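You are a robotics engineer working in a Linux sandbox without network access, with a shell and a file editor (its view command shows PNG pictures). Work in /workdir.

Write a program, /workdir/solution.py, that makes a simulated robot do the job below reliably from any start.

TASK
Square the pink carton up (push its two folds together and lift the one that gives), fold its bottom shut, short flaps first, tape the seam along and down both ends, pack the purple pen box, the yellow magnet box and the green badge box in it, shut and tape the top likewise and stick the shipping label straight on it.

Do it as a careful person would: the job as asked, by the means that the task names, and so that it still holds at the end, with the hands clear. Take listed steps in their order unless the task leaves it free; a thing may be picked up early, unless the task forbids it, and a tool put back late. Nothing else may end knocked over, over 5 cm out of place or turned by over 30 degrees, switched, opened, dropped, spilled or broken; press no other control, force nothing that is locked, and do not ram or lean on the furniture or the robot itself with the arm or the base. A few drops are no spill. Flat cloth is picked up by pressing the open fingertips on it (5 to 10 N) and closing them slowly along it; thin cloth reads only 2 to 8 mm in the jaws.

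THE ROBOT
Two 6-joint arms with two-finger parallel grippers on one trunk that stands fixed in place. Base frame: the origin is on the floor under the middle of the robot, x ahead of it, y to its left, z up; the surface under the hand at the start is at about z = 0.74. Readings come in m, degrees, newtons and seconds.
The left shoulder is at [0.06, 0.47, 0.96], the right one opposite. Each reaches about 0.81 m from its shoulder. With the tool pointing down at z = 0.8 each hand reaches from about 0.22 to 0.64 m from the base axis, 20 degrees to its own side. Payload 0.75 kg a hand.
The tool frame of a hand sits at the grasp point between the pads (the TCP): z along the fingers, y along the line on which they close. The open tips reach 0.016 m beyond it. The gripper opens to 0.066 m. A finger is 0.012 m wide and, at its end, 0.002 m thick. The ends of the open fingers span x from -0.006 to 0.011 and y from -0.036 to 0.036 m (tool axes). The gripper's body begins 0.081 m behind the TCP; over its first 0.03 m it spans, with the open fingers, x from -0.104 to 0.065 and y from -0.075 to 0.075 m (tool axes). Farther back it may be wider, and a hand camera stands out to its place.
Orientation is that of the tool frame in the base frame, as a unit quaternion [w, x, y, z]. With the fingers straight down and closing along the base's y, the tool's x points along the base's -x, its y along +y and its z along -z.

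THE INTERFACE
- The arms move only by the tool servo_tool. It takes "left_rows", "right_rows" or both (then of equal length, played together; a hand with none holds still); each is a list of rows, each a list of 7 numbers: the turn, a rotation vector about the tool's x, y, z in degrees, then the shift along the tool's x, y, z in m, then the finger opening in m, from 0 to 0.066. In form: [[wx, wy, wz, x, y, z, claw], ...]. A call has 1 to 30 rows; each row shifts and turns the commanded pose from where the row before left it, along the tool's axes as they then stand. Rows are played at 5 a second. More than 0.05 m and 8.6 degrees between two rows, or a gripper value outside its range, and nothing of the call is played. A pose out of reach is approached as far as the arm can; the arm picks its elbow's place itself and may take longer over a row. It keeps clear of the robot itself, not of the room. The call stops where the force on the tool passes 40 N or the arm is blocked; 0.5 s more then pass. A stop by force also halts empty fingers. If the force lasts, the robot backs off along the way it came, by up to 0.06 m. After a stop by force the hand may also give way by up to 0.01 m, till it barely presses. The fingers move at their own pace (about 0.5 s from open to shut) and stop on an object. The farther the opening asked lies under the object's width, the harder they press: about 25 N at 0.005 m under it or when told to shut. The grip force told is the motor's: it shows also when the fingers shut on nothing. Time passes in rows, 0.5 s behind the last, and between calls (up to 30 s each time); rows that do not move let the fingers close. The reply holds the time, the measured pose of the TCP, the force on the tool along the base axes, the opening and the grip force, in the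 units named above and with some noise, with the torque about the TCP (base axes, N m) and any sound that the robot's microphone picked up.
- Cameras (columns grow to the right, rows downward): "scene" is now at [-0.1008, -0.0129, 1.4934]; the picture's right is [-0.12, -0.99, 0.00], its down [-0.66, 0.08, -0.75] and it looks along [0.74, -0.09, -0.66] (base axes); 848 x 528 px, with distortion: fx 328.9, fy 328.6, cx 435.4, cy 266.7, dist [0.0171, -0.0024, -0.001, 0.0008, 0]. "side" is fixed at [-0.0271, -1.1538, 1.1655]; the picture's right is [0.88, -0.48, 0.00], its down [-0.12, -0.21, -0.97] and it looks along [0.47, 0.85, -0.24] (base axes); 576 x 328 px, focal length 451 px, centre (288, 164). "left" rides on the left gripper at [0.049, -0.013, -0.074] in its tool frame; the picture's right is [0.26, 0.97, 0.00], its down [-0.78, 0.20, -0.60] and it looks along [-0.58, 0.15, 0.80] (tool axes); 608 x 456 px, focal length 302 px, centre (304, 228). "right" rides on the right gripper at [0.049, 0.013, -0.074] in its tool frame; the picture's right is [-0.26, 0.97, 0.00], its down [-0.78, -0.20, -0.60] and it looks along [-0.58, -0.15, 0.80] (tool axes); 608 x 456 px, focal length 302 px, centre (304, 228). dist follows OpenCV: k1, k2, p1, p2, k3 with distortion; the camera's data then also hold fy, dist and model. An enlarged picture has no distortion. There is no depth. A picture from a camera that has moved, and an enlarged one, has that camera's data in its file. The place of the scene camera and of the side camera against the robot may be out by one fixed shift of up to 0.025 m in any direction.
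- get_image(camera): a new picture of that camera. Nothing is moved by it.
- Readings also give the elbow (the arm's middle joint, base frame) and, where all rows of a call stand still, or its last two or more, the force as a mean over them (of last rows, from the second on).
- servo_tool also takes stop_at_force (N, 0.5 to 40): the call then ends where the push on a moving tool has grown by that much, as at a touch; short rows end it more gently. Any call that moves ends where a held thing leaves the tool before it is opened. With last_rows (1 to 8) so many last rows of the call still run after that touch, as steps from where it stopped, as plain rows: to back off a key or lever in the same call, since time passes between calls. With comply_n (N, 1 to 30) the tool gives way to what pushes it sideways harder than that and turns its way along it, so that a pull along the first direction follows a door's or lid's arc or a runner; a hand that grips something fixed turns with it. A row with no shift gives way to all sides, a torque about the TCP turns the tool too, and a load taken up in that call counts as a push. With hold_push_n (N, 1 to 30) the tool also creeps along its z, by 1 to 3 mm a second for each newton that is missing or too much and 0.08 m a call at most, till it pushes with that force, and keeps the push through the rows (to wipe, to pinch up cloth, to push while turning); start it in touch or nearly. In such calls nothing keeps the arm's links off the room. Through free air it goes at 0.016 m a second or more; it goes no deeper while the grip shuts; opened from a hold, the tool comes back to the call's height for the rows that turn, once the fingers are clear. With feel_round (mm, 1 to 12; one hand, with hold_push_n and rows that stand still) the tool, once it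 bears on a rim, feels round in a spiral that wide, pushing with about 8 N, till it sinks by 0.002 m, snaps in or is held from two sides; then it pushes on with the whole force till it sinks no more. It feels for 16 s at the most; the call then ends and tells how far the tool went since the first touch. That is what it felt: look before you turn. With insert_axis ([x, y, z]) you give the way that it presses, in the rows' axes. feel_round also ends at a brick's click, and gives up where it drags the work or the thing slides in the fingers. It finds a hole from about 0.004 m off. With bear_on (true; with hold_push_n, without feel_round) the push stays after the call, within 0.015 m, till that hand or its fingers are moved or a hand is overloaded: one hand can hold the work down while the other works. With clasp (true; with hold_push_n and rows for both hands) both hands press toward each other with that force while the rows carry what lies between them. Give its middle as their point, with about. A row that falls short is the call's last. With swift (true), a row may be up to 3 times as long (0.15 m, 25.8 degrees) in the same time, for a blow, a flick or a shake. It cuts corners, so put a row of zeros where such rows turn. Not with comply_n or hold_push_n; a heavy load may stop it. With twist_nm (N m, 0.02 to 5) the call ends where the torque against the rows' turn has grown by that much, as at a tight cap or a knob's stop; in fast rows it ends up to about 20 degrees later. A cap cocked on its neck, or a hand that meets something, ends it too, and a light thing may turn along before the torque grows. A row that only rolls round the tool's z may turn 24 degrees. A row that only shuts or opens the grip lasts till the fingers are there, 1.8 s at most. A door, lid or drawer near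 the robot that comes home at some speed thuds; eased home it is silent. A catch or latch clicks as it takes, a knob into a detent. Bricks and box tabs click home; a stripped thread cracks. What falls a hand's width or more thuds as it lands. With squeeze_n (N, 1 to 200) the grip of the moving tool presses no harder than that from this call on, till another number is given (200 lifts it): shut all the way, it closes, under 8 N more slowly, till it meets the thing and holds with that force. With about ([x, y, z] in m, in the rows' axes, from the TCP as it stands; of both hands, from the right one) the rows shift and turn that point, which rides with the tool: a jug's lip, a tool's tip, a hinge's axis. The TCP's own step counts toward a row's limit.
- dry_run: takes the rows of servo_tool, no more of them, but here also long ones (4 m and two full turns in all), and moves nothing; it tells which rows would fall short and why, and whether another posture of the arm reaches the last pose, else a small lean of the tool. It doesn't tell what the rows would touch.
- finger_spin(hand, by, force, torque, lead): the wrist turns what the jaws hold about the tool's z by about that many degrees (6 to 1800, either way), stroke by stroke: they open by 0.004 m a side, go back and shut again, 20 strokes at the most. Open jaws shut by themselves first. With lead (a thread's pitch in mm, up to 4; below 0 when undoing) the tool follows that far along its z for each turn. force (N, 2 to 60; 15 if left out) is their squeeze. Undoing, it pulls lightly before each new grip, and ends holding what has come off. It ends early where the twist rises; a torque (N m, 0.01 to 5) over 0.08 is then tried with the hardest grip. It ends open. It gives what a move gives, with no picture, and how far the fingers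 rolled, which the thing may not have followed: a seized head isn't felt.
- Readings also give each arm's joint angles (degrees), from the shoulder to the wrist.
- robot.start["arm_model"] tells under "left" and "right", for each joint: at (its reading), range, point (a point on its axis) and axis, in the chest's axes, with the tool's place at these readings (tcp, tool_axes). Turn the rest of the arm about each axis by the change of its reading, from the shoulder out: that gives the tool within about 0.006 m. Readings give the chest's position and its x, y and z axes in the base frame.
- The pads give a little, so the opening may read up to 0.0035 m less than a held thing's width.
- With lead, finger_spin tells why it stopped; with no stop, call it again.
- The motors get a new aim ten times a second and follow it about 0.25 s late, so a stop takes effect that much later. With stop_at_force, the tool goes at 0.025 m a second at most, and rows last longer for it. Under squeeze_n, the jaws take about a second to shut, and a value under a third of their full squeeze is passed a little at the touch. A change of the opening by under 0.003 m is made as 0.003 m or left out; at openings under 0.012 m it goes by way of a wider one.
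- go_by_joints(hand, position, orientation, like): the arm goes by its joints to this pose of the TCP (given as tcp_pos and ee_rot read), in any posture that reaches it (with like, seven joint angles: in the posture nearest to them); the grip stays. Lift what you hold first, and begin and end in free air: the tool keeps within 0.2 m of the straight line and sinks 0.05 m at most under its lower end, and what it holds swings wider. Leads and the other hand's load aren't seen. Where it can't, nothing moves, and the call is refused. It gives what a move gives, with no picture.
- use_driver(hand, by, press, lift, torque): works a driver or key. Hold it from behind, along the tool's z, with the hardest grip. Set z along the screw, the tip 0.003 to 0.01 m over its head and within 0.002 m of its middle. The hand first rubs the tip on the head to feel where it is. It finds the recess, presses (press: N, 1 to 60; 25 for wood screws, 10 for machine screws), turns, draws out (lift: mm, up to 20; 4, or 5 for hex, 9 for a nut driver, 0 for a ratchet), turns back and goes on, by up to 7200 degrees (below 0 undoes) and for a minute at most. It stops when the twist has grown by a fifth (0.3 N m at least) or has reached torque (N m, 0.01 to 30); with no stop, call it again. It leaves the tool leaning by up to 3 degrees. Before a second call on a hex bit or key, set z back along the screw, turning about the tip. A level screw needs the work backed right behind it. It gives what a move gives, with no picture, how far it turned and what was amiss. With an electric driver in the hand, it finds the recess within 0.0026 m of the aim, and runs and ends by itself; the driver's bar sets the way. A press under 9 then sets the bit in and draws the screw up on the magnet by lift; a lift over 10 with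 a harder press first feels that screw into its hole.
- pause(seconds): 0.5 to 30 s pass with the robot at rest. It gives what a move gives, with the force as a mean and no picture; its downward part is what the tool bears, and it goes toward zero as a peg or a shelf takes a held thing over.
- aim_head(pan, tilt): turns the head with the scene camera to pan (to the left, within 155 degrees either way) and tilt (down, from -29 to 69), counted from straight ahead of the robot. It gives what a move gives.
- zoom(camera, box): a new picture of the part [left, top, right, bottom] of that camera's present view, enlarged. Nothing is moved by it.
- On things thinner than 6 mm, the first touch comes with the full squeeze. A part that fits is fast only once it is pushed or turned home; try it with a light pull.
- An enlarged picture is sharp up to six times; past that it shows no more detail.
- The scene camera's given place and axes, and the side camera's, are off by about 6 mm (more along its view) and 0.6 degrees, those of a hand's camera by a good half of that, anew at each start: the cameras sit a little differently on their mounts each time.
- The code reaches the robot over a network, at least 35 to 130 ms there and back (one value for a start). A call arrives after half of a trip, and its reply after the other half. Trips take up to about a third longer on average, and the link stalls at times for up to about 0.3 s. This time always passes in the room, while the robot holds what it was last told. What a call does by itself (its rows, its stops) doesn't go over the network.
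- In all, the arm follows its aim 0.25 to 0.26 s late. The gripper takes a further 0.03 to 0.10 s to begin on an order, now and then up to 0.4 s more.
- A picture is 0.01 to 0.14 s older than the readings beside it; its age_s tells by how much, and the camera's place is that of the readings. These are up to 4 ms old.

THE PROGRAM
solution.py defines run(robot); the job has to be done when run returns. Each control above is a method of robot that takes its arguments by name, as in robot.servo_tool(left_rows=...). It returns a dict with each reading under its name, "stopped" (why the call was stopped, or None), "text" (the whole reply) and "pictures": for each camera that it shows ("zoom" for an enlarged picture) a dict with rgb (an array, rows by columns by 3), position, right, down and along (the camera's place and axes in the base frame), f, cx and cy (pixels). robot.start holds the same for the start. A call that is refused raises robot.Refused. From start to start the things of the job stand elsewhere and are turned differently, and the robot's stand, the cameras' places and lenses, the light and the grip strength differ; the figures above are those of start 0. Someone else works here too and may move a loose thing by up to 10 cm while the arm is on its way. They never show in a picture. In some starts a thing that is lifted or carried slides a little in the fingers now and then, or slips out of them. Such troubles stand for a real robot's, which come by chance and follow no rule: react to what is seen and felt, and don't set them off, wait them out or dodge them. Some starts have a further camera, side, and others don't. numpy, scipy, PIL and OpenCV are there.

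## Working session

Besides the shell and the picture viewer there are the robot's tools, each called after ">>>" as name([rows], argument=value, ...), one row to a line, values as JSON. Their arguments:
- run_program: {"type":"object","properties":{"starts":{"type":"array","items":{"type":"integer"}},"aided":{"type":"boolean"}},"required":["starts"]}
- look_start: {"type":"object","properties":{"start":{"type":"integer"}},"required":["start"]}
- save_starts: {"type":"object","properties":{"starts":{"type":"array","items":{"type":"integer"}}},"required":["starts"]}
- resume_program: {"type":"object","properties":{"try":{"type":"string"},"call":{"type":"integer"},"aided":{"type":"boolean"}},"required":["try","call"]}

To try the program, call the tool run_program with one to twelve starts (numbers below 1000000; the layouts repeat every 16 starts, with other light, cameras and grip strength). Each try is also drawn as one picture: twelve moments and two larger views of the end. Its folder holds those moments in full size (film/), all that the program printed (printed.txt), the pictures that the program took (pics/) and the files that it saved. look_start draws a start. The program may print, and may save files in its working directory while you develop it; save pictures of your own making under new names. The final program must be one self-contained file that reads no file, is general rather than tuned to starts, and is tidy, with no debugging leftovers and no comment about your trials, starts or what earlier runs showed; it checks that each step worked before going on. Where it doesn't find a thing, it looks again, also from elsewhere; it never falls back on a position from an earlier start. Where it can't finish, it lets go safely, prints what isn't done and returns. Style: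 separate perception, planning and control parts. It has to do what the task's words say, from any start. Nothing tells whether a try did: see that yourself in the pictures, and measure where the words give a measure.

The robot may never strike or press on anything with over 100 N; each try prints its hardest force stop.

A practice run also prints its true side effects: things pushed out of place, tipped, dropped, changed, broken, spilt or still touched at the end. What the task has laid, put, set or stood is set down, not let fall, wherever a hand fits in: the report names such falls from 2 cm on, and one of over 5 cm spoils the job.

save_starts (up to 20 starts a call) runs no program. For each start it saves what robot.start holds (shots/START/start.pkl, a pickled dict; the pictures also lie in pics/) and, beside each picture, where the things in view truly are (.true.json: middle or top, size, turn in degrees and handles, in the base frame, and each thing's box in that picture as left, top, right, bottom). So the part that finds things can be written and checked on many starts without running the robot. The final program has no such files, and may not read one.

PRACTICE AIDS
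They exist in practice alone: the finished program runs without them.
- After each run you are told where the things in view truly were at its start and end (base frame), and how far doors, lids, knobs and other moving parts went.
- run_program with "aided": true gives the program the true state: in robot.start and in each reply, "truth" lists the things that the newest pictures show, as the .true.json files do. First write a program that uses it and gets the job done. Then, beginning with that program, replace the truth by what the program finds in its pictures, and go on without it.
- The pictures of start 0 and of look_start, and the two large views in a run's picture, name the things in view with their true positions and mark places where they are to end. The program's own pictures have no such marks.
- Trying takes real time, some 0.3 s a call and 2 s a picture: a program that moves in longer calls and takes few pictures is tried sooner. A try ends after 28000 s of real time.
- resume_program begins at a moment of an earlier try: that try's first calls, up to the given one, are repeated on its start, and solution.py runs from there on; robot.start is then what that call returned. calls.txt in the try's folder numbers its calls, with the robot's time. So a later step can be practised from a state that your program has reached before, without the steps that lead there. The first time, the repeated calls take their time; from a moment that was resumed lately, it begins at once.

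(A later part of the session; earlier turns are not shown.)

>>> run_program(starts=[0], aided=true)

```text
start 0: the program crashed; ended at 7 s after 13 calls; force stops 0; side effects: none; picture: runs/002_start0/film.png
truly, at the start (base frame, m): pink carton middle [0.484, -0.111, 0.742], turned -94.0 degrees; purple pen box middle [0.449, 0.227, 0.755], turned 104.0 degrees; pink carton inside top [0.44, -0.108, 0.828], turned -94.0 degrees; yellow magnet box middle [0.347, 0.117, 0.756], turned 147.0 degrees; green badge box middle [0.484, 0.087, 0.758], turned -165.0 degrees; shipping label middle [0.653, 0.113, 0.815], turned -112.0 degrees; pink carton back bottom flap middle [0.379, -0.274, 0.752], turned to 0.0 degrees (shut 90.0, open 0.0); pink carton front bottom flap middle [0.39, -0.104, 0.742], turned to 0.0 degrees (shut 90.0, open 0.0); pink carton left bottom flap middle [0.397, -0.069, 0.749], turned to 0.0 degrees (shut 90.0, open 0.0); pink carton right bottom flap middle [0.38, -0.309, 0.745], turned to -0.0 degrees (shut 90.0, open 0.0); pink carton back wall middle [0.473, -0.28, 0.752], turned to 178.0 degrees (shut 90.0, open 0.0); pink carton left wall middle [0.486, -0.076, 0.749], turned to 2.0 degrees (shut 90.0, open 0.0); pink carton right wall middle [0.47, -0.315, 0.745], turned to 2.0 degrees (shut 90.0, open 0.0); pink carton back top flap middle [0.566, -0.286, 0.752], turned to 0.0 degrees (shut 90.0, open 0.0); pink carton left top flap middle [0.576, -0.082, 0.749], turned to 0.0 degrees (shut 90.0, open 0.0); pink carton front top flap middle [0.578, -0.117, 0.742], turned to 0.0 degrees (shut 90.0, open 0.0)
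truly, at the end (base frame, m): pink carton middle [0.484, -0.111, 0.742], turned -94.0 degrees; purple pen box middle [0.449, 0.227, 0.755], turned 104.0 degrees; pink carton inside top [0.44, -0.108, 0.828], turned -94.0 degrees; yellow magnet box middle [0.347, 0.117, 0.756], turned 147.0 degrees; green badge box middle [0.484, 0.087, 0.758], turned -165.0 degrees; shipping label middle [0.653, 0.113, 0.815], turned -112.0 degrees; teal tape gun middle [0.494, -0.516, 0.769], turned 10.0 degrees; pink carton right wall middle [0.47, -0.315, 0.745], turned to 2.0 degrees (shut 90.0, open 0.0); pink carton right bottom flap middle [0.38, -0.309, 0.745], turned to -0.0 degrees (shut 90.0, open 0.0); pink carton back wall middle [0.473, -0.28, 0.752], turned to 178.0 degrees (shut 90.0, open 0.0); pink carton back bottom flap middle [0.379, -0.274, 0.752], turned to 0.0 degrees (shut 90.0, open 0.0); pink carton right top flap middle [0.56, -0.321, 0.745], turned to -0.0 degrees (shut 90.0, open 0.0); pink carton back top flap middle [0.566, -0.286, 0.752], turned to 0.0 degrees (shut 90.0, open 0.0); pink carton front bottom flap middle [0.39, -0.104, 0.742], turned to 0.0 degrees (shut 90.0, open 0.0); pink carton front top flap middle [0.578, -0.117, 0.742], turned to 0.0 degrees (shut 90.0, open 0.0)
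truly, parts that move: pink carton back bottom flap turns from 90 (shut) to 0 (open) degrees: 0 at the start, 0 to 0 on the way, 0 at the end; pink carton front bottom flap turns from 90 (shut) to 0 (open) degrees: 0 at the start, 0 to 0 on the way, 0 at the end; pink carton left bottom flap turns from 90 (shut) to 0 (open) degrees: 0 at the start, 0 to 0 on the way, 0 at the end; pink carton right bottom flap turns from 90 (shut) to 0 (open) degrees: -0 at the start, -0 to -0 on the way, -0 at the end; pink carton back wall turns from 90 (shut) to 0 (open) degrees: 178 at the start, 178 to 178 on the way, 178 at the end; pink carton left wall turns from 90 (shut) to 0 (open) degrees: 2 at the start, 2 to 2 on the way, 2 at the end; pink carton right wall turns from 90 (shut) to 0 (open) degrees: 2 at the start, 2 to 2 on the way, 2 at the end; pink carton back top flap turns from 90 (shut) to 0 (open) degrees: 0 at the start, 0 to 0 on the way, 0 at the end
94, -0.516, 0.769], 'size': [0.307, 0.125, 0.058], 'yaw': 10.0, 'tilt': 0, 'foot_top_z': [0.74, 0.798], 'handles': [[0.405, -0.549, 0.769]]}
{'name': 'pink carton right wall', 'centre': [0.47, -0.315, 0.745], 'moves': 'turns', 'axis': [-1.0, 0.07, 0.0], 'pivot': [0.476, -0.23, 0.743], 'now': 2.0, 'shut_open': [90.0, 0.0]}
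{'name': 'pink carton right bottom flap', 'centre': [0.38, -0.309, 0.745], 'handles': [[0.348, -0.279, 0.744]], 'moves': 'turns', 'axis': [0.07, 1.0, -0.03], 'pivot': [0.424, -0.312, 0.745], 'now': -0.0, 'shut_open': [90.0, 0.0]}
{'name': 'pink carton back wall', 'centre': [0.473, -0.28, 0.752], 'moves': 'turns', 'axis': [-1.0, 0.07, 0.0], 'pivot': [0.465, -0.4, 0.75], 'now': 178.0, 'shut_open': [90.0, 0.0]}
{'name': 'pink carton back bottom flap', 'centre': [0.379, -0.274, 0.752], 'handles': [[0.342, -0.31, 0.752]], 'moves': 'turns', 'axis': [-0.07, -1.0, 0.0], 'pivot': [0.422, -0.277, 0.752], 'now': 0.0, 'shut_open': [90.0, 0.0]}
{'name': 'pink carton right top flap', 'centre': [0.56, -0.321, 0.745], 'handles': [[0.595, -0.323, 0.745]], 'moves': 'turns', 'axis': [-0.07, -1.0, 0.03], 'pivot': [0.517, -0.318, 0.745], 'now': -0.0, 'shut_open': [90.0, 0.0]}
{'name': 'pink carton back top flap', 'centre': [0.566, -0.286, 0.752], 'handles': [[0.601, -0.289, 0.752]], 'moves': 'turns', 'axis': [0.07, 1.0, 0.0], 'pivot': [0.523, -0.283, 0.752], 'now': 0.0, 'shut_open': [90.0, 0.0]}
{'name': 'pink carton front bottom flap', 'centre': [0.39, -0.104, 0.742], 'handles': [[0.358, -0.063, 0.742]], 'moves': 'turns', 'axis': [0.07, 1.0, 0.0], 'pivot': [0.433, -0.107, 0.742], 'now': 0.0, 'shut_open': [90.0, 0.0]}
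{'name': 'pink carton front top flap', 'centre': [0.578, -0.117, 0.742], 'handles': [[0.612, -0.119, 0.742]], 'moves': 'turns', 'axis': [-0.07, -1.0, 0.0], 'pivot': [0.535, -0.114, 0.742], 'now': 0.0, 'shut_open': [90.0, 0.0]}
Traceback (most recent call last):
  File "solution.py", line 30, in run
    r=robot.go_by_joints(hand='left',position=[0.58,0.15,0.92],orientation=R2q(D)); print(r['text'])
Refused: it found no way there; nothing moved
```

```bash
cd /workdir; ls -R runs | head -60; grep -v "^{'name" runs/002_start0/printed.txt | cut -c1-400 | head -120; cat runs/002_start0/calls.txt
```

```text
runs:
002_start0

runs/002_start0:
calls.txt
film
film.png
pics
printed.txt
solution.py

runs/002_start0/film:
00_0s.png
01_0s.png
02_0s.png
03_4s.png
04_4s.png
05_4s.png
06_4s.png
07_4s.png
08_4s.png
09_7s.png
10_7s.png
11_7s.png

runs/002_start0/pics:
000_left.json
000_left.png
000_right.json
000_right.png
000_scene.json
000_scene.png
000_side.json
000_side.png
004_scene.json
004_scene.png
005_zoom.json
005_zoom.png
006_zoom.json
006_zoom.png
007_zoom.json
007_zoom.png
008_zoom.json
008_zoom.png
009_zoom.json
009_zoom.png
010_zoom.json
010_zoom.png
012_right.json
012_right.png
['Refused', '__class__', '__delattr__', '__dict__', '__dir__', '__doc__', '__eq__', '__firstlineno__', '__format__', '__ge__', '__getattr__', '__getattribute__', '__getstate__', '__gt__', '__hash__', '__init__', '__init_subclass__', '__le__', '__lt__', '__module__', '__ne__', '__new__', '__reduce__', '__reduce_ex__', '__repr__', '__setattr__', '__sizeof__', '__static_attributes__', '__str__', '__s
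dict_keys(['stopped', 'text', 't', 'left_tcp_pos', 'left_ee_rot', 'left_force', 'left_ft_torque', 'left_finger_gap', 'left_finger_force', 'left_joint angles', 'left_elbow', 'right_tcp_pos', 'right_ee_rot', 'right_force', 'right_ft_torque', 'right_finger_gap', 'right_finger_force', 'right_joint angles', 'right_elbow', 'chest position', 'chest axes', 'head pan, tilt', 'truth', 'pictures', 'arm_model
t: 1.7
left_tcp_pos: [0.2502, 0.3995, 1.0475]
left_ee_rot: [-0.008, 0.001, 1.0, 0.003]
left_force: [1.3, -0.6, 0.8]
left_ft_torque: [0.05, 0.01, 0.03]
left_finger_gap: 0.0659
left_finger_force: 0.0
left_joint angles: [20.3, -29.0, 0.0, 119.8, 0.0, 90.3, 20.2]
left_elbow: [-0.028, 0.502, 1.251]
right_tcp_pos: [0.3104, -0.1686, 1.0792]
right_ee_rot: [-0.006, -0.003, 1.0, -0.009]
right_force: [-1.2, -0.4, -1.0]
right_ft_torque: [0.0, -0.06, 0.01]
right_finger_gap: 0.0659
right_finger_force: 0.1
right_joint angles: [50.3, 7.4, 0.0, 77.0, 0.0, 96.8, 50.0]
right_elbow: [0.1221, -0.395, 1.2501]
chest position: [-0.0001, -0.0001, 0.96]
chest axes: [[1.0, 0.0001, 0.0], [-0.0001, 1.0, 0.0], [0.0, 0.0, 1.0]]
head pan, tilt: [-6.9, 41.6]
t: 3.3
left_tcp_pos: [0.2499, 0.3995, 1.047]
left_ee_rot: [-0.009, 0.001, 1.0, 0.003]
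left_force: [0.8, -0.3, 1.5]
left_ft_torque: [0.04, 0.0, 0.04]
left_finger_gap: 0.0659
left_finger_force: 0.1
left_joint angles: [20.3, -29.1, 0.0, 119.9, 0.1, 90.2, 20.2]
left_elbow: [-0.0281, 0.5032, 1.2508]
right_tcp_pos: [0.2494, -0.2991, 0.9961]
right_ee_rot: [-0.006, -0.002, 1.0, -0.007]
right_force: [1.5, 1.7, 0.8]
right_ft_torque: [-0.03, -0.02, -0.05]
right_finger_gap: 0.0659
right_finger_force: 0.0
right_joint angles: [42.1, -17.4, 0.0, 120.6, -0.1, 77.9, 41.9]
right_elbow: [0.035, -0.4922, 1.2639]
chest position: [-0.0001, -0.0001, 0.96]
chest axes: [[1.0, 0.0, 0.0], [0.0, 1.0, 0.0], [0.0, 0.0, 1.0]]
head pan, tilt: [-6.9, 41.6]
dict_keys(['stopped', 'text', 't', 'left_tcp_pos', 'left_ee_rot', 'left_force', 'left_ft_torque', 'left_finger_gap', 'left_finger_force', 'left_joint angles', 'left_elbow', 'right_tcp_pos', 'right_ee_rot', 'right_force', 'right_ft_torque', 'right_finger_gap', 'right_finger_force', 'right_joint angles', 'right_elbow', 'chest position', 'chest axes', 'head pan, tilt', 'truth', 'pictures'])
t: 4.4
left_tcp_pos: [0.2499, 0.3994, 1.0473]
left_ee_rot: [-0.009, 0.001, 1.0, 0.003]
left_force: [1.4, -1.1, 0.3]
left_ft_torque: [0.03, 0.01, 0.02]
left_finger_gap: 0.0659
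left_finger_force: 0.2
left_joint angles: [20.3, -29.1, 0.0, 119.9, 0.1, 90.2, 20.2]
left_elbow: [-0.0281, 0.5032, 1.2508]
right_tcp_pos: [0.2495, -0.2999, 0.9957]
right_ee_rot: [-0.006, -0.002, 1.0, -0.007]
right_force: [1.9, 1.8, 0.7]
right_ft_torque: [-0.04, -0.02, -0.04]
right_finger_gap: 0.0659
right_finger_force: 0.1
right_joint angles: [42.0, -17.5, 0.0, 120.8, -0.1, 77.9, 41.8]
right_elbow: [0.035, -0.4922, 1.2639]
chest position: [-0.0001, -0.0001, 0.96]
chest axes: [[1.0, 0.0, 0.0], [0.0, 1.0, 0.0], [0.0, 0.0, 1.0]]
head pan, tilt: [-10.0, 35.1]
taken
4.39 times; it has an f, cx and cy of its own
{'position': array([-0.0954, -0.0197,  1.506 ]), 'right': array([-0.1743, -0.9847,  0.    ]), 'down': array([-0.5655,  0.1001, -0.8187]), 'along': array([ 0.8061, -0.1427, -0.5743]), 'f': 1443.0, 'cx': 334.1, 'cy': 275.0, 'age_s': 0.038, 'rgb': (527, 848, 3)}
5.49 times; it has an f, cx and cy of its own
{'position': array([-0.0954, -0.0197,  1.506 ]), 'right': array([-0.1743, -0.9847,  0.    ]), 'down': array([-0.5655,  0.1001, -0.8187]), 'along': array([ 0.8061, -0.1427, -0.5743]), 'f': 1805.9, 'cx': -289.1, 'cy': -144.2, 'age_s': 0.041, 'rgb': (527, 848, 3)}
7.32 times; it has an f, cx and cy of its own
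{'position': array([-0.0954, -0.0197,  1.506 ]), 'right': array([-0.1743, -0.9847,  0.    ]), 'down': array([-0.5655,  0.1001, -0.8187]), 'along': array([ 0.8061, -0.1427, -0.5743]), 'f': 2407.2, 'cx': 1062.8, 'cy': -141.6, 'age_s': 0.034, 'rgb': (527, 848, 3)}
3.00 times; it has an f, cx and cy of its own
{'position': array([-0.0954, -0.0197,  1.506 ]), 'right': array([-0.1743, -0.9847,  0.    ]), 'down': array([-0.5655,  0.1001, -0.8187]), 'along': array([ 0.8061, -0.1427, -0.5743]), 'f': 986.9, 'cx': 344.8, 'cy': -25.0, 'age_s': 0.037, 'rgb': (527, 848, 3)}
t: 6.6
left_tcp_pos: [0.2498, 0.3995, 1.0472]
left_ee_rot: [-0.009, 0.001, 1.0, 0.003]
left_force: [1.1, -1.5, 0.6]
left_ft_torque: [0.04, 0.0, 0.05]
left_finger_gap: 0.0659
left_finger_force: 0.1
left_joint angles: [20.3, -29.1, 0.0, 120.0, 0.1, 90.2, 20.2]
left_elbow: [-0.0281, 0.5032, 1.2508]
right_tcp_pos: [0.4138, -0.4989, 0.8945]
right_ee_rot: [-0.011, -0.001, 1.0, 0.0]
right_force: [-2.7, 0.5, 0.5]
right_ft_torque: [-0.07, 0.05, -0.01]
right_finger_gap: 0.0659
right_finger_force: 0.0
right_joint angles: [-4.6, 8.3, 0.0, 112.6, -0.2, 60.5, -4.7]
right_elbow: [0.162, -0.478, 1.248]
chest position: [-0.0001, -0.0001, 0.96]
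chest axes: [[1.0, 0.0, 0.0], [0.0, 1.0, 0.0], [0.0, 0.0, 1.0]]
head pan, tilt: [-10.0, 35.0]
Traceback (most recent call last):
  File "solution.py", line 30, in run
    r=robot.go_by_joints(hand='left',position=[0.58,0.15,0.92],orientation=R2q(D)); print(r['text'])
Refused: it found no way there; nothing moved
1 1.7 s go_by_joints
2 3.3 s go_by_joints
3 4.4 s aim_head
4 4.5 s get_image
5 4.6 s zoom
6 4.7 s zoom
7 4.7 s zoom
8 4.8 s zoom
9 4.8 s zoom
10 5.0 s zoom
11 6.6 s go_by_joints
12 6.7 s get_image
```

View /workdir/runs/002_start0/pics/005_zoom.png

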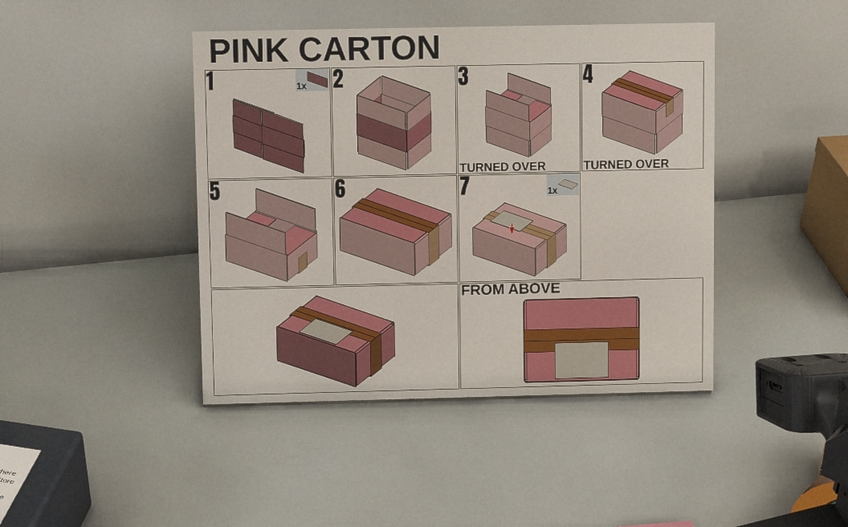

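View /workdir/runs/002_start0/pics/006_zoom.png

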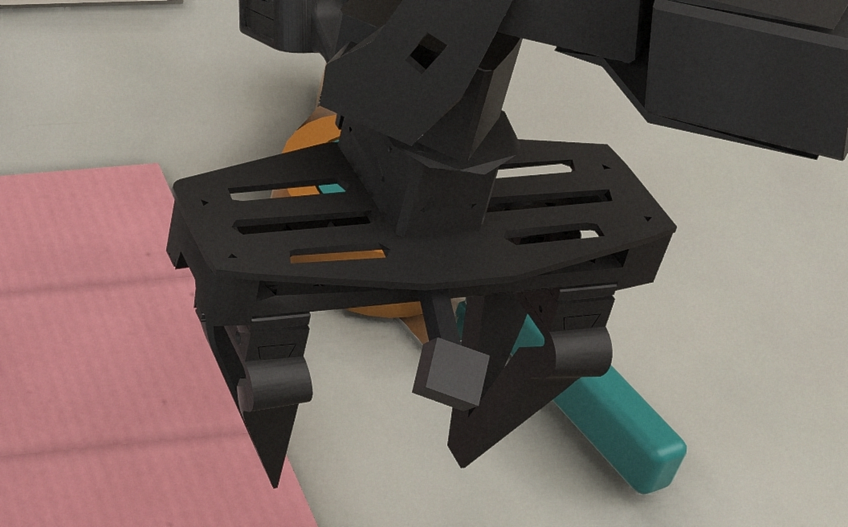

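View /workdir/runs/002_start0/pics/007_zoom.png

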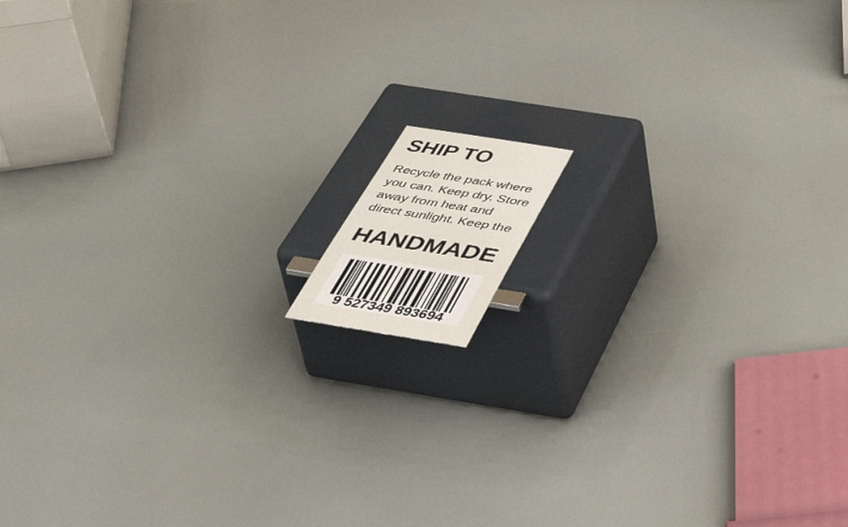

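View /workdir/runs/002_start0/pics/009_zoom.png

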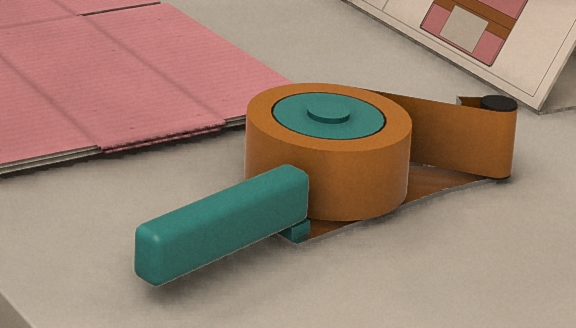

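View /workdir/runs/002_start0/pics/012_right.png

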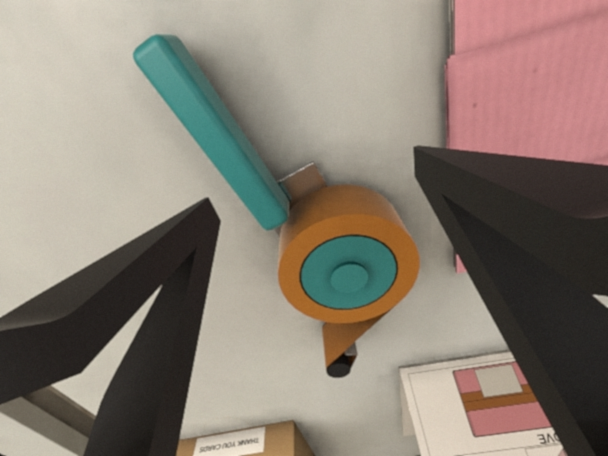

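View /workdir/runs/002_start0/film.png

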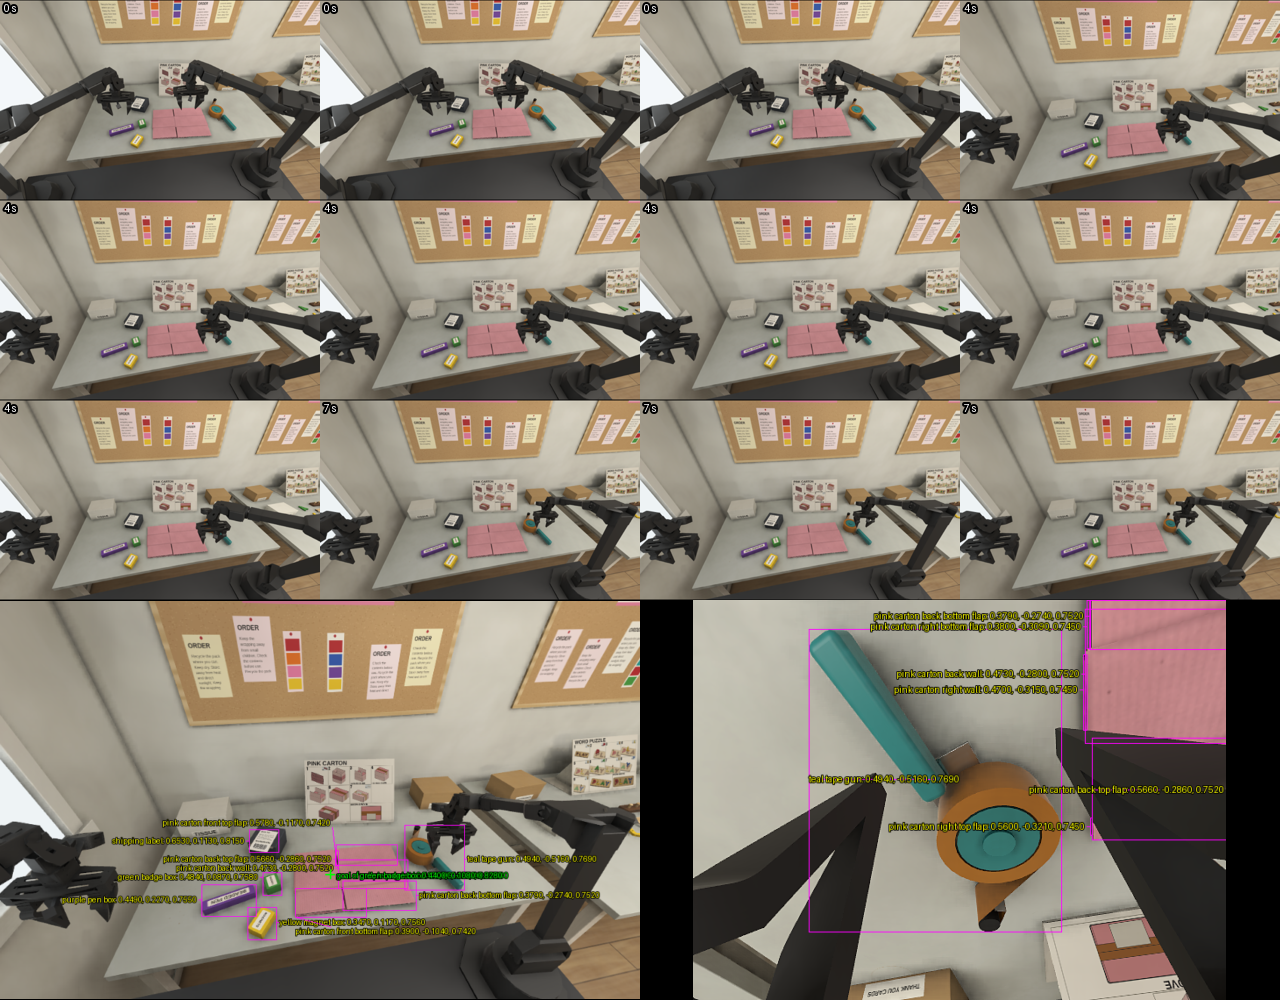

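```bash
cd /workdir; pip list 2>/dev/null | head -30; mkdir -p dev; cat > dev/kin.py <<'EOF'
import numpy as np
from scipy.spatial.transform import Rotation as Rot
UP=np.array([0,0,1.])
L1,L2,L3,BEND=0.3059,0.300,0.1997,11.27
def q2R(q): return Rot.from_quat([q[1],q[2],q[3],q[0]]).as_matrix()
def R2q(R):
    q=Rot.from_matrix(R).as_quat(); return [float(q[3]),float(q[0]),float(q[1]),float(q[2])]
def rot(axis,deg):
    a=np.asarray(axis,float); return Rot.from_rotvec(a/np.linalg.norm(a)*np.radians(deg)).as_matrix()
def unit(v):
    v=np.asarray(v,float); return v/np.linalg.norm(v)
def frame(z,y=None,x=None):
    z=unit(z)
    if y is not None:
        y=np.asarray(y,float); y=unit(y-z*(y@z)); return np.column_stack([np.cross(y,z),y,z])
    x=np.asarray(x,float); x=unit(x-z*(x@z)); return np.column_stack([x,np.cross(z,x),z])
SIDE={'left':1,'right':-1}
LIM=np.array([[-175,175],[-104,70],[2,178],[-175,175],[-105,126],[-175,175]],float)
def shoulder(h): return np.array([0.06,0.47*SIDE[h],0.96])
X,Y,Z=np.eye(3)
def fk(h,q):
    s=SIDE[h]
    if len(q)==7: q=[q[0],q[1],q[3],q[4],q[5],q[6]]
    R=rot(Z,-s*q[0])@rot(Y,q[1]); e=shoulder(h)+R@rot(Y,BEND)@Z*L1
    R=R@rot(Y,q[2]); w=e+R@Z*L2
    R=R@rot(Z,-s*q[3])@rot(Y,q[4])@rot(Z,-s*q[5])
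    return w+R@Z*L3,R,e,w
def ik(h,p,R,near=None):
    """all elbow-up solutions"""
    s=SIDE[h]; w=np.asarray(p)-R[:,2]*L3-shoulder(h)
    d=np.linalg.norm(w)
    if d>L1+L2 or d<0.05: return None
    hd=np.degrees(np.arctan2(w[1],w[0])); r=np.hypot(w[0],w[1])
    a=np.degrees(np.arccos((L1*L1+d*d-L2*L2)/(2*L1*d))); b=np.degrees(np.arccos((L2*L2+d*d-L1*L1)/(2*L2*d)))
    el=np.degrees(np.arctan2(r,w[2])); q2=el-a-BEND; q3=el+b-q2
    M=(rot(Z,hd)@rot(Y,q2+q3)).T@R
    q5=np.degrees(np.arccos(np.clip(M[2,2],-1,1))); q4=np.degrees(np.arctan2(M[1,2],M[0,2])); q6=np.degrees(np.arctan2(M[2,1],-M[2,0]))
    wr=lambda x:(x+180)%360-180
    sols=[np.array([-s*hd,q2,q3,wr(-s*q4),q5,wr(-s*q6)]),np.array([-s*hd,q2,q3,wr(-s*(q4+180)),-q5,wr(-s*(q6+180))])]
    if near is None: near=np.array([0,0,90,0,60,0.])
    near=np.asarray(near,float)
    if len(near)==7: near=near[[0,1,3,4,5,6]]
    sols.sort(key=lambda q:np.abs(q-near)[3:].sum())
    return sols[0]
def margin(q):
    return -99 if q is None else float(np.minimum(q-LIM[:,0],LIM[:,1]-q).min())
EOF
cat > tmp/t1.py <<'EOF'
import sys; sys.path.insert(0,'/workdir/dev')
from kin import *
import pickle
for i in [0,3,5]:
    d=pickle.load(open(f'/workdir/shots/{i}/start.pkl','rb'))
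    for h in SIDE:
        m=d['arm_model'][h]
        p,R,e,w=fk(h,m['at'])
        print(h,np.round(p-np.array(m['tcp'])-[0,0,0.96],4),np.round(Rot.from_matrix(R.T@np.array(m['tool_axes']).T).as_rotvec(degrees=True),2), np.round(ik(h,p,R),1),m['at'])
    print(d['chest position'],d['chest axes'],d['head pan, tilt'],d['pictures']['scene']['position'],d['pictures']['scene']['f'])
for i in range(16):
    d=pickle.load(open(f'/workdir/shots/{i}/start.pkl','rb'))
    print(i,d['chest position'],d['head pan, tilt'],d['pictures']['scene']['position'],d['pictures']['scene']['f'],d['pictures']['left']['f'],d['pictures']['right']['f'],d['pictures']['left']['rgb'].shape,d['left_tcp_pos'],d['right_tcp_pos'])
EOF
python3 tmp/t1.py
```

```text
left [ 0.0001 -0.0002 -0.    ] [-0.   -0.04 -0.05] [50.9 11.5 74.3  0.  95.3 50.6] [50.88, 11.52, 0.0, 74.33, 0.0, 95.33, 50.6]
right [ 0.0001  0.0001 -0.    ] [ 0.   -0.05  0.05] [50.3  7.4 77.  -0.1 96.7 50. ] [50.29, 7.4, 0.0, 77.05, -0.05, 96.7, 49.97]
[-0.0001, -0.0001, 0.96] [[1.0, -0.0002, 0.0], [0.0002, 1.0, 0.0], [0.0, 0.0, 1.0]] [-6.9, 41.6] [-0.1008 -0.0129  1.4934] 328.9
left [ 0.0001 -0.0002 -0.    ] [-0.01 -0.04 -0.05] [60.3 15.6 71.   0.1 94.7 60.2] [60.33, 15.63, 0.0, 71.0, 0.08, 94.67, 60.15]
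right [ 0.      0.0001 -0.    ] [-0.01 -0.05  0.04] [50.5  9.3 75.9  0.1 96.  50.1] [50.5, 9.27, 0.0, 75.93, 0.1, 95.98, 50.14]
[-0.0, 0.0001, 0.96] [[1.0, -0.0002, 0.0], [0.0002, 1.0, 0.0], [0.0, 0.0, 1.0]] [7.2, 52.3] [-0.114   0.0118  1.4747] 416.8
left [ 0.     -0.0002 -0.0001] [ 0.   -0.04 -0.05] [52.6 20.4 66.2  0.1 94.6 52.3] [52.61, 20.4, 0.0, 66.25, 0.09, 94.58, 52.28]
right [ 0.0001  0.0002 -0.0001] [-0.   -0.05  0.04] [50.8 10.3 80.3  0.  90.7 50.5] [50.8, 10.27, 0.0, 80.35, 0.03, 90.66, 50.52]
[-0.0001, -0.0001, 0.96] [[1.0, -0.0002, 0.0], [0.0002, 1.0, 0.0], [0.0, 0.0, 1.0]] [16.4, 56.0] [-0.1222  0.0249  1.4689] 426.0
0 [-0.0001, -0.0001, 0.96] [-6.9, 41.6] [-0.1008 -0.0129  1.4934] 328.9 301.5 301.5 (456, 608, 3) [0.3209, 0.1492, 1.064] [0.3107, -0.1684, 1.0792]
1 [0.0, 0.0001, 0.9601] [-19.4, 56.9] [-0.1251 -0.0289  1.4673] 347.4 301.5 301.5 (456, 608, 3) [0.3297, 0.1278, 1.016] [0.3249, -0.1382, 0.9868]
2 [0.0, 0.0001, 0.9599] [-8.0, 57.1] [-0.1211 -0.012   1.4672] 436.6 301.5 301.5 (456, 608, 3) [0.3219, 0.1479, 1.0605] [0.3168, -0.1572, 1.063]
3 [-0.0, 0.0001, 0.96] [7.2, 52.3] [-0.114   0.0118  1.4747] 416.8 301.5 301.5 (456, 608, 3) [0.2744, 0.0935, 1.0509] [0.3155, -0.1598, 1.0719]
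4 [0.0001, -0.0002, 0.96] [-7.0, 47.9] [-0.1082 -0.0121  1.4821] 375.8 301.5 301.5 (456, 608, 3) [0.3201, 0.1504, 1.0276] [0.3624, -0.207, 0.9893]
5 [-0.0001, -0.0001, 0.96] [16.4, 56.0] [-0.1222  0.0249  1.4689] 426.0 301.5 301.5 (456, 608, 3) [0.3363, 0.1076, 1.0382] [0.3177, -0.154, 1.0418]
6 [0.0001, -0.0001, 0.9601] [-17.9, 60.0] [-0.1288 -0.0252  1.4629] 336.5 301.5 301.5 (456, 608, 3) [0.3184, 0.1543, 1.0507] [0.314, -0.1622, 1.0303]
7 [0.0002, -0.0, 0.96] [-1.3, 41.2] [-0.0996 -0.0024  1.4942] 321.8 301.5 301.5 (456, 608, 3) [0.2761, 0.089, 1.0638] [0.3825, -0.1642, 0.9789]
8 [-0.0, 0.0, 0.96] [6.2, 49.0] [-0.1094  0.0106  1.4802] 366.0 301.5 301.5 (456, 608, 3) [0.2764, 0.0862, 1.0773] [0.3919, -0.2341, 0.9986]
9 [-0.0001, -0.0001, 0.96] [14.2, 54.5] [-0.1192  0.0222  1.4711] 378.9 301.5 301.5 (456, 608, 3) [0.3318, 0.1222, 0.9988] [0.3198, -0.1503, 1.0443]
10 [0.0, 0.0, 0.96] [2.6, 54.2] [-0.1161  0.0042  1.4717] 331.5 301.5 301.5 (456, 608, 3) [0.2664, 0.1135, 1.076] [0.3802, -0.1714, 0.9835]
11 [-0.0, -0.0002, 0.96] [-4.8, 48.8] [-0.1089 -0.0082  1.4807] 420.6 301.5 301.5 (456, 608, 3) [0.2673, 0.1113, 1.0771] [0.3346, -0.1106, 1.0103]
12 [-0.0002, 0.0001, 0.96] [4.3, 53.9] [-0.1158  0.0069  1.4722] 399.0 301.5 301.5 (456, 608, 3) [0.4147, 0.267, 1.0183] [0.3415, -0.0874, 1.0095]
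13 [0.0002, 0.0001, 0.96] [-12.4, 45.1] [-0.1063 -0.022   1.4871] 340.4 301.5 301.5 (456, 608, 3) [0.4135, 0.2615, 1.04] [0.2795, -0.0723, 1.0632]
14 [-0.0001, -0.0001, 0.96] [4.9, 44.2] [-0.1033  0.0088  1.4887] 438.0 301.5 301.5 (456, 608, 3) [0.3288, 0.1311, 1.0148] [0.3112, -0.1677, 1.0788]
15 [0.0002, 0.0001, 0.9599] [-5.8, 57.4] [-0.1212 -0.0087  1.4666] 368.6 301.5 301.5 (456, 608, 3) [0.3303, 0.126, 1.0237] [0.3699, -0.1948, 1.0191]
```

```bash
cd /workdir; cat > solution.py <<'EOF'
import sys,os; sys.path.insert(0,'/workdir/dev')
from kin import *
import time
def show(r,h,tag=''):
    R=q2R(r[h+'_ee_rot'])
    print(tag,'t',r['t'],r[h+'_tcp_pos'],'z',np.round(R[:,2],3),'F',r[h+'_force'],'gap',r[h+'_finger_gap'],r[h+'_finger_force'],r['stopped'],list(r['pictures']), round(time.time()%1000,1))
def zoomat(robot,p,cam,P,w):
    d=np.array(P)-p['position']
    u,v=p['cx']+p['f']*d@p['right']/(d@p['along']), p['cy']+p['f']*d@p['down']/(d@p['along'])
    H,W=p['rgb'].shape[:2]; hh=w*H/W
    return robot.zoom(camera=cam,box=[int(u-w),int(v-hh),int(u+w),int(v+hh)])
def run(robot):
    print(os.getcwd())
    D=frame([0,0,-1],y=[0,1,0])
    r=robot.go_by_joints(hand='left',position=[0.25,0.4,1.05],orientation=R2q(D))
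    r=robot.aim_head(pan=-20,tilt=45)
    r=robot.get_image(camera='scene'); sc=r['pictures']['scene']; side=robot.start['pictures']['side']
    zoomat(robot,sc,'scene',[0.51,-0.51,0.78],80)
    zoomat(robot,side,'side',[0.31,-0.17,1.17],85)
    zoomat(robot,side,'side',[0.6,-0.5,0.77],35)
    r=robot.go_by_joints(hand='right',position=[0.4,-0.3,0.95],orientation=R2q(D)); show(r,'right','gbj')
    for i in range(3):
        r=robot.servo_tool(right_rows=[[0,0,0,0,0,0,0.066]]); show(r,'right','zero')
    print(r['text'])
    for i in range(3):
        r=robot.servo_tool(right_rows=[[0,0,0,0,0,0.01,0.066]]); show(r,'right','down1')
    for i in range(3):
        r=robot.servo_tool(right_rows=[[0,0,0,0,0,-0.01,0.066]]); show(r,'right','up1')
    for i in range(4):
        r=robot.servo_tool(right_rows=[[0,0,0,0,0.002,0,0.066]]); show(r,'right','y2')
    r=robot.servo_tool(right_rows=[[0,0,0,0,-0.004,0,0.066]]*30); show(r,'right','long')
    r=robot.pause(seconds=2); show(r,'right','pause')
    # camera views of the gun head
    head=np.array([0.61,-0.49,0.77])
    camR=np.array([[-0.26,0.97,0],[-0.78,-0.2,-0.6],[-0.58,-0.15,0.8]]).T
    for along,dist in [([0.1,0,-1],0.22),([0.5,-0.6,-0.62],0.22),([0.5,0.6,-0.62],0.22)]:
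        a=unit(along); best=None
        for ang in range(0,360,10):
            C=frame(a,y=rot(a,ang)@X)
            R=Rot.from_matrix(C@camR.T).as_matrix()
            p=head-a*dist-R@[0.049,0.013,-0.074]
            q=ik('right',p,R); m=margin(q)
            if m>5 and p[2]>0.83:
                sc_=-abs(q[3])*0.3-abs(q[5])*0.2+min(m,30)
                if best is None or sc_>best[0]: best=(sc_,p,R,q)
        if best is None: print('none'); continue
        _,p,R,q=best; print(p,q)
        try:
            r=robot.go_by_joints(hand='right',position=list(p),orientation=R2q(R)); show(r,'right')
        except robot.Refused as e: print(e); continue
        r=robot.get_image(camera='right')
        zoomat(robot,r['pictures']['right'],'right',head,110)
EOF
```

```text
(no output)
```

>>> run_program(starts=[0])

```text
start 0: the program ran to its end; ended at 30 s after 31 calls; force stops 0; side effects: none; picture: runs/003_start0/film.png
truly, at the start (base frame, m): pink carton middle [0.484, -0.111, 0.742], turned -94.0 degrees; purple pen box middle [0.449, 0.227, 0.755], turned 104.0 degrees; pink carton inside top [0.44, -0.108, 0.828], turned -94.0 degrees; yellow magnet box middle [0.347, 0.117, 0.756], turned 147.0 degrees; green badge box middle [0.484, 0.087, 0.758], turned -165.0 degrees; shipping label middle [0.653, 0.113, 0.815], turned -112.0 degrees; pink carton back bottom flap middle [0.379, -0.274, 0.752], turned to 0.0 degrees (shut 90.0, open 0.0); pink carton front bottom flap middle [0.39, -0.104, 0.742], turned to 0.0 degrees (shut 90.0, open 0.0); pink carton left bottom flap middle [0.397, -0.069, 0.749], turned to 0.0 degrees (shut 90.0, open 0.0); pink carton right bottom flap middle [0.38, -0.309, 0.745], turned to -0.0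 degrees (shut 90.0, open 0.0); pink carton back wall middle [0.473, -0.28, 0.752], turned to 178.0 degrees (shut 90.0, open 0.0); pink carton left wall middle [0.486, -0.076, 0.749], turned to 2.0 degrees (shut 90.0, open 0.0); pink carton right wall middle [0.47, -0.315, 0.745], turned to 2.0 degrees (shut 90.0, open 0.0); pink carton back top flap middle [0.566, -0.286, 0.752], turned to 0.0 degrees (shut 90.0, open 0.0); pink carton left top flap middle [0.576, -0.082, 0.749], turned to 0.0 degrees (shut 90.0, open 0.0); pink carton front top flap middle [0.578, -0.117, 0.742], turned to 0.0 degrees (shut 90.0, open 0.0)
truly, at the end (base frame, m): pink carton middle [0.484, -0.111, 0.742], turned -94.0 degrees; purple pen box middle [0.449, 0.227, 0.755], turned 104.0 degrees; pink carton inside top [0.44, -0.108, 0.828], turned -94.0 degrees; yellow magnet box middle [0.347, 0.117, 0.756], turned 147.0 degrees; green badge box middle [0.484, 0.087, 0.758], turned -165.0 degrees; shipping label middle [0.653, 0.113, 0.815], turned -112.0 degrees; teal tape gun middle [0.494, -0.516, 0.769], turned 10.0 degrees; pink carton right wall middle [0.47, -0.315, 0.745], turned to 2.0 degrees (shut 90.0, open 0.0); pink carton back top flap middle [0.566, -0.286, 0.752], turned to 0.0 degrees (shut 90.0, open 0.0); pink carton back wall middle [0.473, -0.28, 0.752], turned to 178.0 degrees (shut 90.0, open 0.0); pink carton right bottom flap middle [0.38, -0.309, 0.745], turned to -0.0 degrees (shut 90.0, open 0.0); pink carton back bottom flap middle [0.379, -0.274, 0.752], turned to 0.0 degrees (shut 90.0, open 0.0); brown supply box middle [0.89, -0.76, 0.79], turned -94.0 degrees; leaflet middle [0.871, -0.289, 0.873], turned -98.0 degrees
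truly, parts that move: pink carton back bottom flap turns from 90 (shut) to 0 (open) degrees: 0 at the start, 0 to 0 on the way, 0 at the end; pink carton front bottom flap turns from 90 (shut) to 0 (open) degrees: 0 at the start, 0 to 0 on the way, 0 at the end; pink carton left bottom flap turns from 90 (shut) to 0 (open) degrees: 0 at the start, 0 to 0 on the way, 0 at the end; pink carton right bottom flap turns from 90 (shut) to 0 (open) degrees: -0 at the start, -0 to -0 on the way, -0 at the end; pink carton back wall turns from 90 (shut) to 0 (open) degrees: 178 at the start, 178 to 178 on the way, 178 at the end; pink carton left wall turns from 90 (shut) to 0 (open) degrees: 2 at the start, 2 to 2 on the way, 2 at the end; pink carton right wall turns from 90 (shut) to 0 (open) degrees: 2 at the start, 2 to 2 on the way, 2 at the end; pink carton back top flap turns from 90 (shut) to 0 (open) degrees: 0 at the start, 0 to 0 on the way, 0 at the end
.9467]
right_ee_rot: [-0.004, 0.0, 1.0, -0.003]
right_force: [0.3, 0.2, 0.6]
right_mean force: [0.2, 0.11, 0.96]
right_ft_torque: [0.01, 0.03, 0.02]
right_finger_gap: 0.0659
right_finger_force: 0.1
right_joint angles: [26.7, 7.8, 0.0, 102.3, -0.1, 70.6, 26.6]
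right_elbow: [0.1488, -0.4251, 1.2491]
right joints allow a turn about the tool's z of: [140.0, -200.0]
chest position: [-0.0001, -0.0001, 0.96]
chest axes: [[1.0, 0.0, 0.0], [0.0, 1.0, 0.0], [0.0, 0.0, 1.0]]
head pan, tilt: [-20.1, 44.9]
down1 t 7.5 [0.3987, -0.3003, 0.9378] z [-0.008 -0.006 -1.   ] F [0.3, -0.1, 0.1] gap 0.0659 0.0 None [] 936.9
down1 t 8.3 [0.3992, -0.3001, 0.9276] z [-0.006 -0.004 -1.   ] F [0.8, -0.2, 0.4] gap 0.0659 0.1 None [] 937.3
down1 t 9.0 [0.3987, -0.3003, 0.9172] z [-0.008 -0.006 -1.   ] F [0.5, 0.4, 1.0] gap 0.0659 0.0 None [] 938.0
up1 t 9.8 [0.3947, -0.3024, 0.9178] z [-0.028 -0.016 -0.999] F [-1.1, -0.5, -1.3] gap 0.0659 0.1 None [] 938.4
up1 t 10.6 [0.3944, -0.3025, 0.926] z [-0.034 -0.02  -0.999] F [-0.5, 0.4, -0.7] gap 0.0659 0.0 None [] 938.8
up1 t 11.4 [0.3947, -0.3026, 0.9358] z [-0.034 -0.02  -0.999] F [-0.7, -0.1, -2.4] gap 0.0659 0.0 None [] 939.3
y2 t 12.2 [0.3955, -0.302, 0.9372] z [-0.032 -0.018 -0.999] F [-0.1, -0.3, -0.9] gap 0.0659 0.1 None [] 939.8
y2 t 12.9 [0.396, -0.2998, 0.9386] z [-0.028 -0.016 -0.999] F [-0.9, -1.2, -1.4] gap 0.0659 0.1 None [] 940.3
y2 t 13.7 [0.3957, -0.2988, 0.9391] z [-0.028 -0.016 -0.999] F [-0.6, -0.2, -1.0] gap 0.0659 0.0 None [] 940.8
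y2 t 14.4 [0.3954, -0.2962, 0.94] z [-0.024 -0.016 -1.   ] F [-1.2, -1.3, -0.7] gap 0.0659 0.2 None [] 941.5
long t 21.0 [0.398, -0.4109, 0.941] z [-0.024 -0.008 -1.   ] F [3.2, 0.8, 0.1] gap 0.0659 0.0 None [] 945.2
pause t 23.6 [0.3978, -0.411, 0.9409] z [-0.024 -0.008 -1.   ] F [2.7, 0.5, 0.5] gap 0.0659 0.1 None [] 947.1
[ 0.59757289 -0.48636899  0.89978325] [-14.98189023  38.98890055  70.21161431  40.00687178  73.59647348
  55.73289395]
 t 25.1 [0.5923, -0.4864, 0.8892] z [ 0.161  0.585 -0.795] F [-2.9, 1.8, 0.3] gap 0.0659 0.0 None [] 948.1
[ 0.54183902 -0.41141617  0.84867637] [ 16.76126288  40.24251972  74.03254778 -25.10594649  77.93581485
  36.33026742]
 t 27.3 [0.5406, -0.4118, 0.8432] z [-0.058 -0.44  -0.896] F [0.2, -0.1, 0.5] gap 0.0659 0.1 None [] 950.3
[ 0.54224595 -0.5692305   0.84837873] [-19.6962433   39.29886699  74.29205387  21.02318996  74.71787649
 -75.23417846]
 t 29.6 [0.5362, -0.5678, 0.8366] z [-0.028  0.372 -0.928] F [-2.8, 0.7, 1.1] gap 0.0659 0.2 None [] 952.7
```

```bash
cd /workdir; head -8 runs/003_start0/printed.txt; ls runs/003_start0/pics/*.png; cat > dev/sheet.py <<'EOF'
import sys
from PIL import Image, ImageDraw
import os
def sheet(paths,out,cols=2,w=760):
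    ims=[Image.open(p).convert('RGB') for p in paths]
    ims=[i.resize((w,int(i.height*w/i.width)),Image.LANCZOS) for i in ims]
    h=max(i.height for i in ims); rows=(len(ims)+cols-1)//cols
    S=Image.new('RGB',(cols*w,rows*h))
    for k,i in enumerate(ims):
        d=ImageDraw.Draw(i); d.rectangle([0,0,110,12],fill=(0,0,0)); d.text((2,0),os.path.basename(paths[k])[:-4],fill=(255,255,0))
        S.paste(i,((k%cols)*w,(k//cols)*h))
    S.save(out)
if __name__=='__main__':
    sheet(sys.argv[3:],'/workdir/tmp/s.png',int(sys.argv[1]),int(sys.argv[2]))
EOF
python3 dev/sheet.py 2 760 runs/003_start0/pics/*zoom.png
```

```text
/workdir/runs/003_start0
gbj t 4.4 [0.3991, -0.3001, 0.9477] z [-0.008 -0.008 -1.   ] F [0.8, -0.2, 1.0] gap 0.0659 0.0 None [] 935.2
zero t 5.2 [0.3991, -0.3001, 0.9469] z [-0.008 -0.006 -1.   ] F [-0.9, 0.6, 1.4] gap 0.0659 0.0 None [] 935.5
zero t 6.0 [0.399, -0.3001, 0.9468] z [-0.008 -0.006 -1.   ] F [-0.8, 0.1, 1.4] gap 0.0659 0.0 None [] 936.0
zero t 6.7 [0.3989, -0.3002, 0.9467] z [-0.008 -0.006 -1.   ] F [0.3, 0.2, 0.6] gap 0.0659 0.1 None [] 936.4
t: 6.7
left_tcp_pos: [0.2496, 0.3996, 1.0468]
left_ee_rot: [-0.009, 0.001, 1.0, 0.003]
runs/003_start0/pics/000_left.png
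runs/003_start0/pics/000_right.png
runs/003_start0/pics/000_scene.png
runs/003_start0/pics/000_side.png
runs/003_start0/pics/003_scene.png
runs/003_start0/pics/004_zoom.png
runs/003_start0/pics/005_zoom.png
runs/003_start0/pics/006_zoom.png
runs/003_start0/pics/027_right.png
runs/003_start0/pics/028_zoom.png
runs/003_start0/pics/031_right.png
runs/003_start0/pics/032_zoom.png
runs/003_start0/pics/034_right.png
runs/003_start0/pics/035_zoom.png
```

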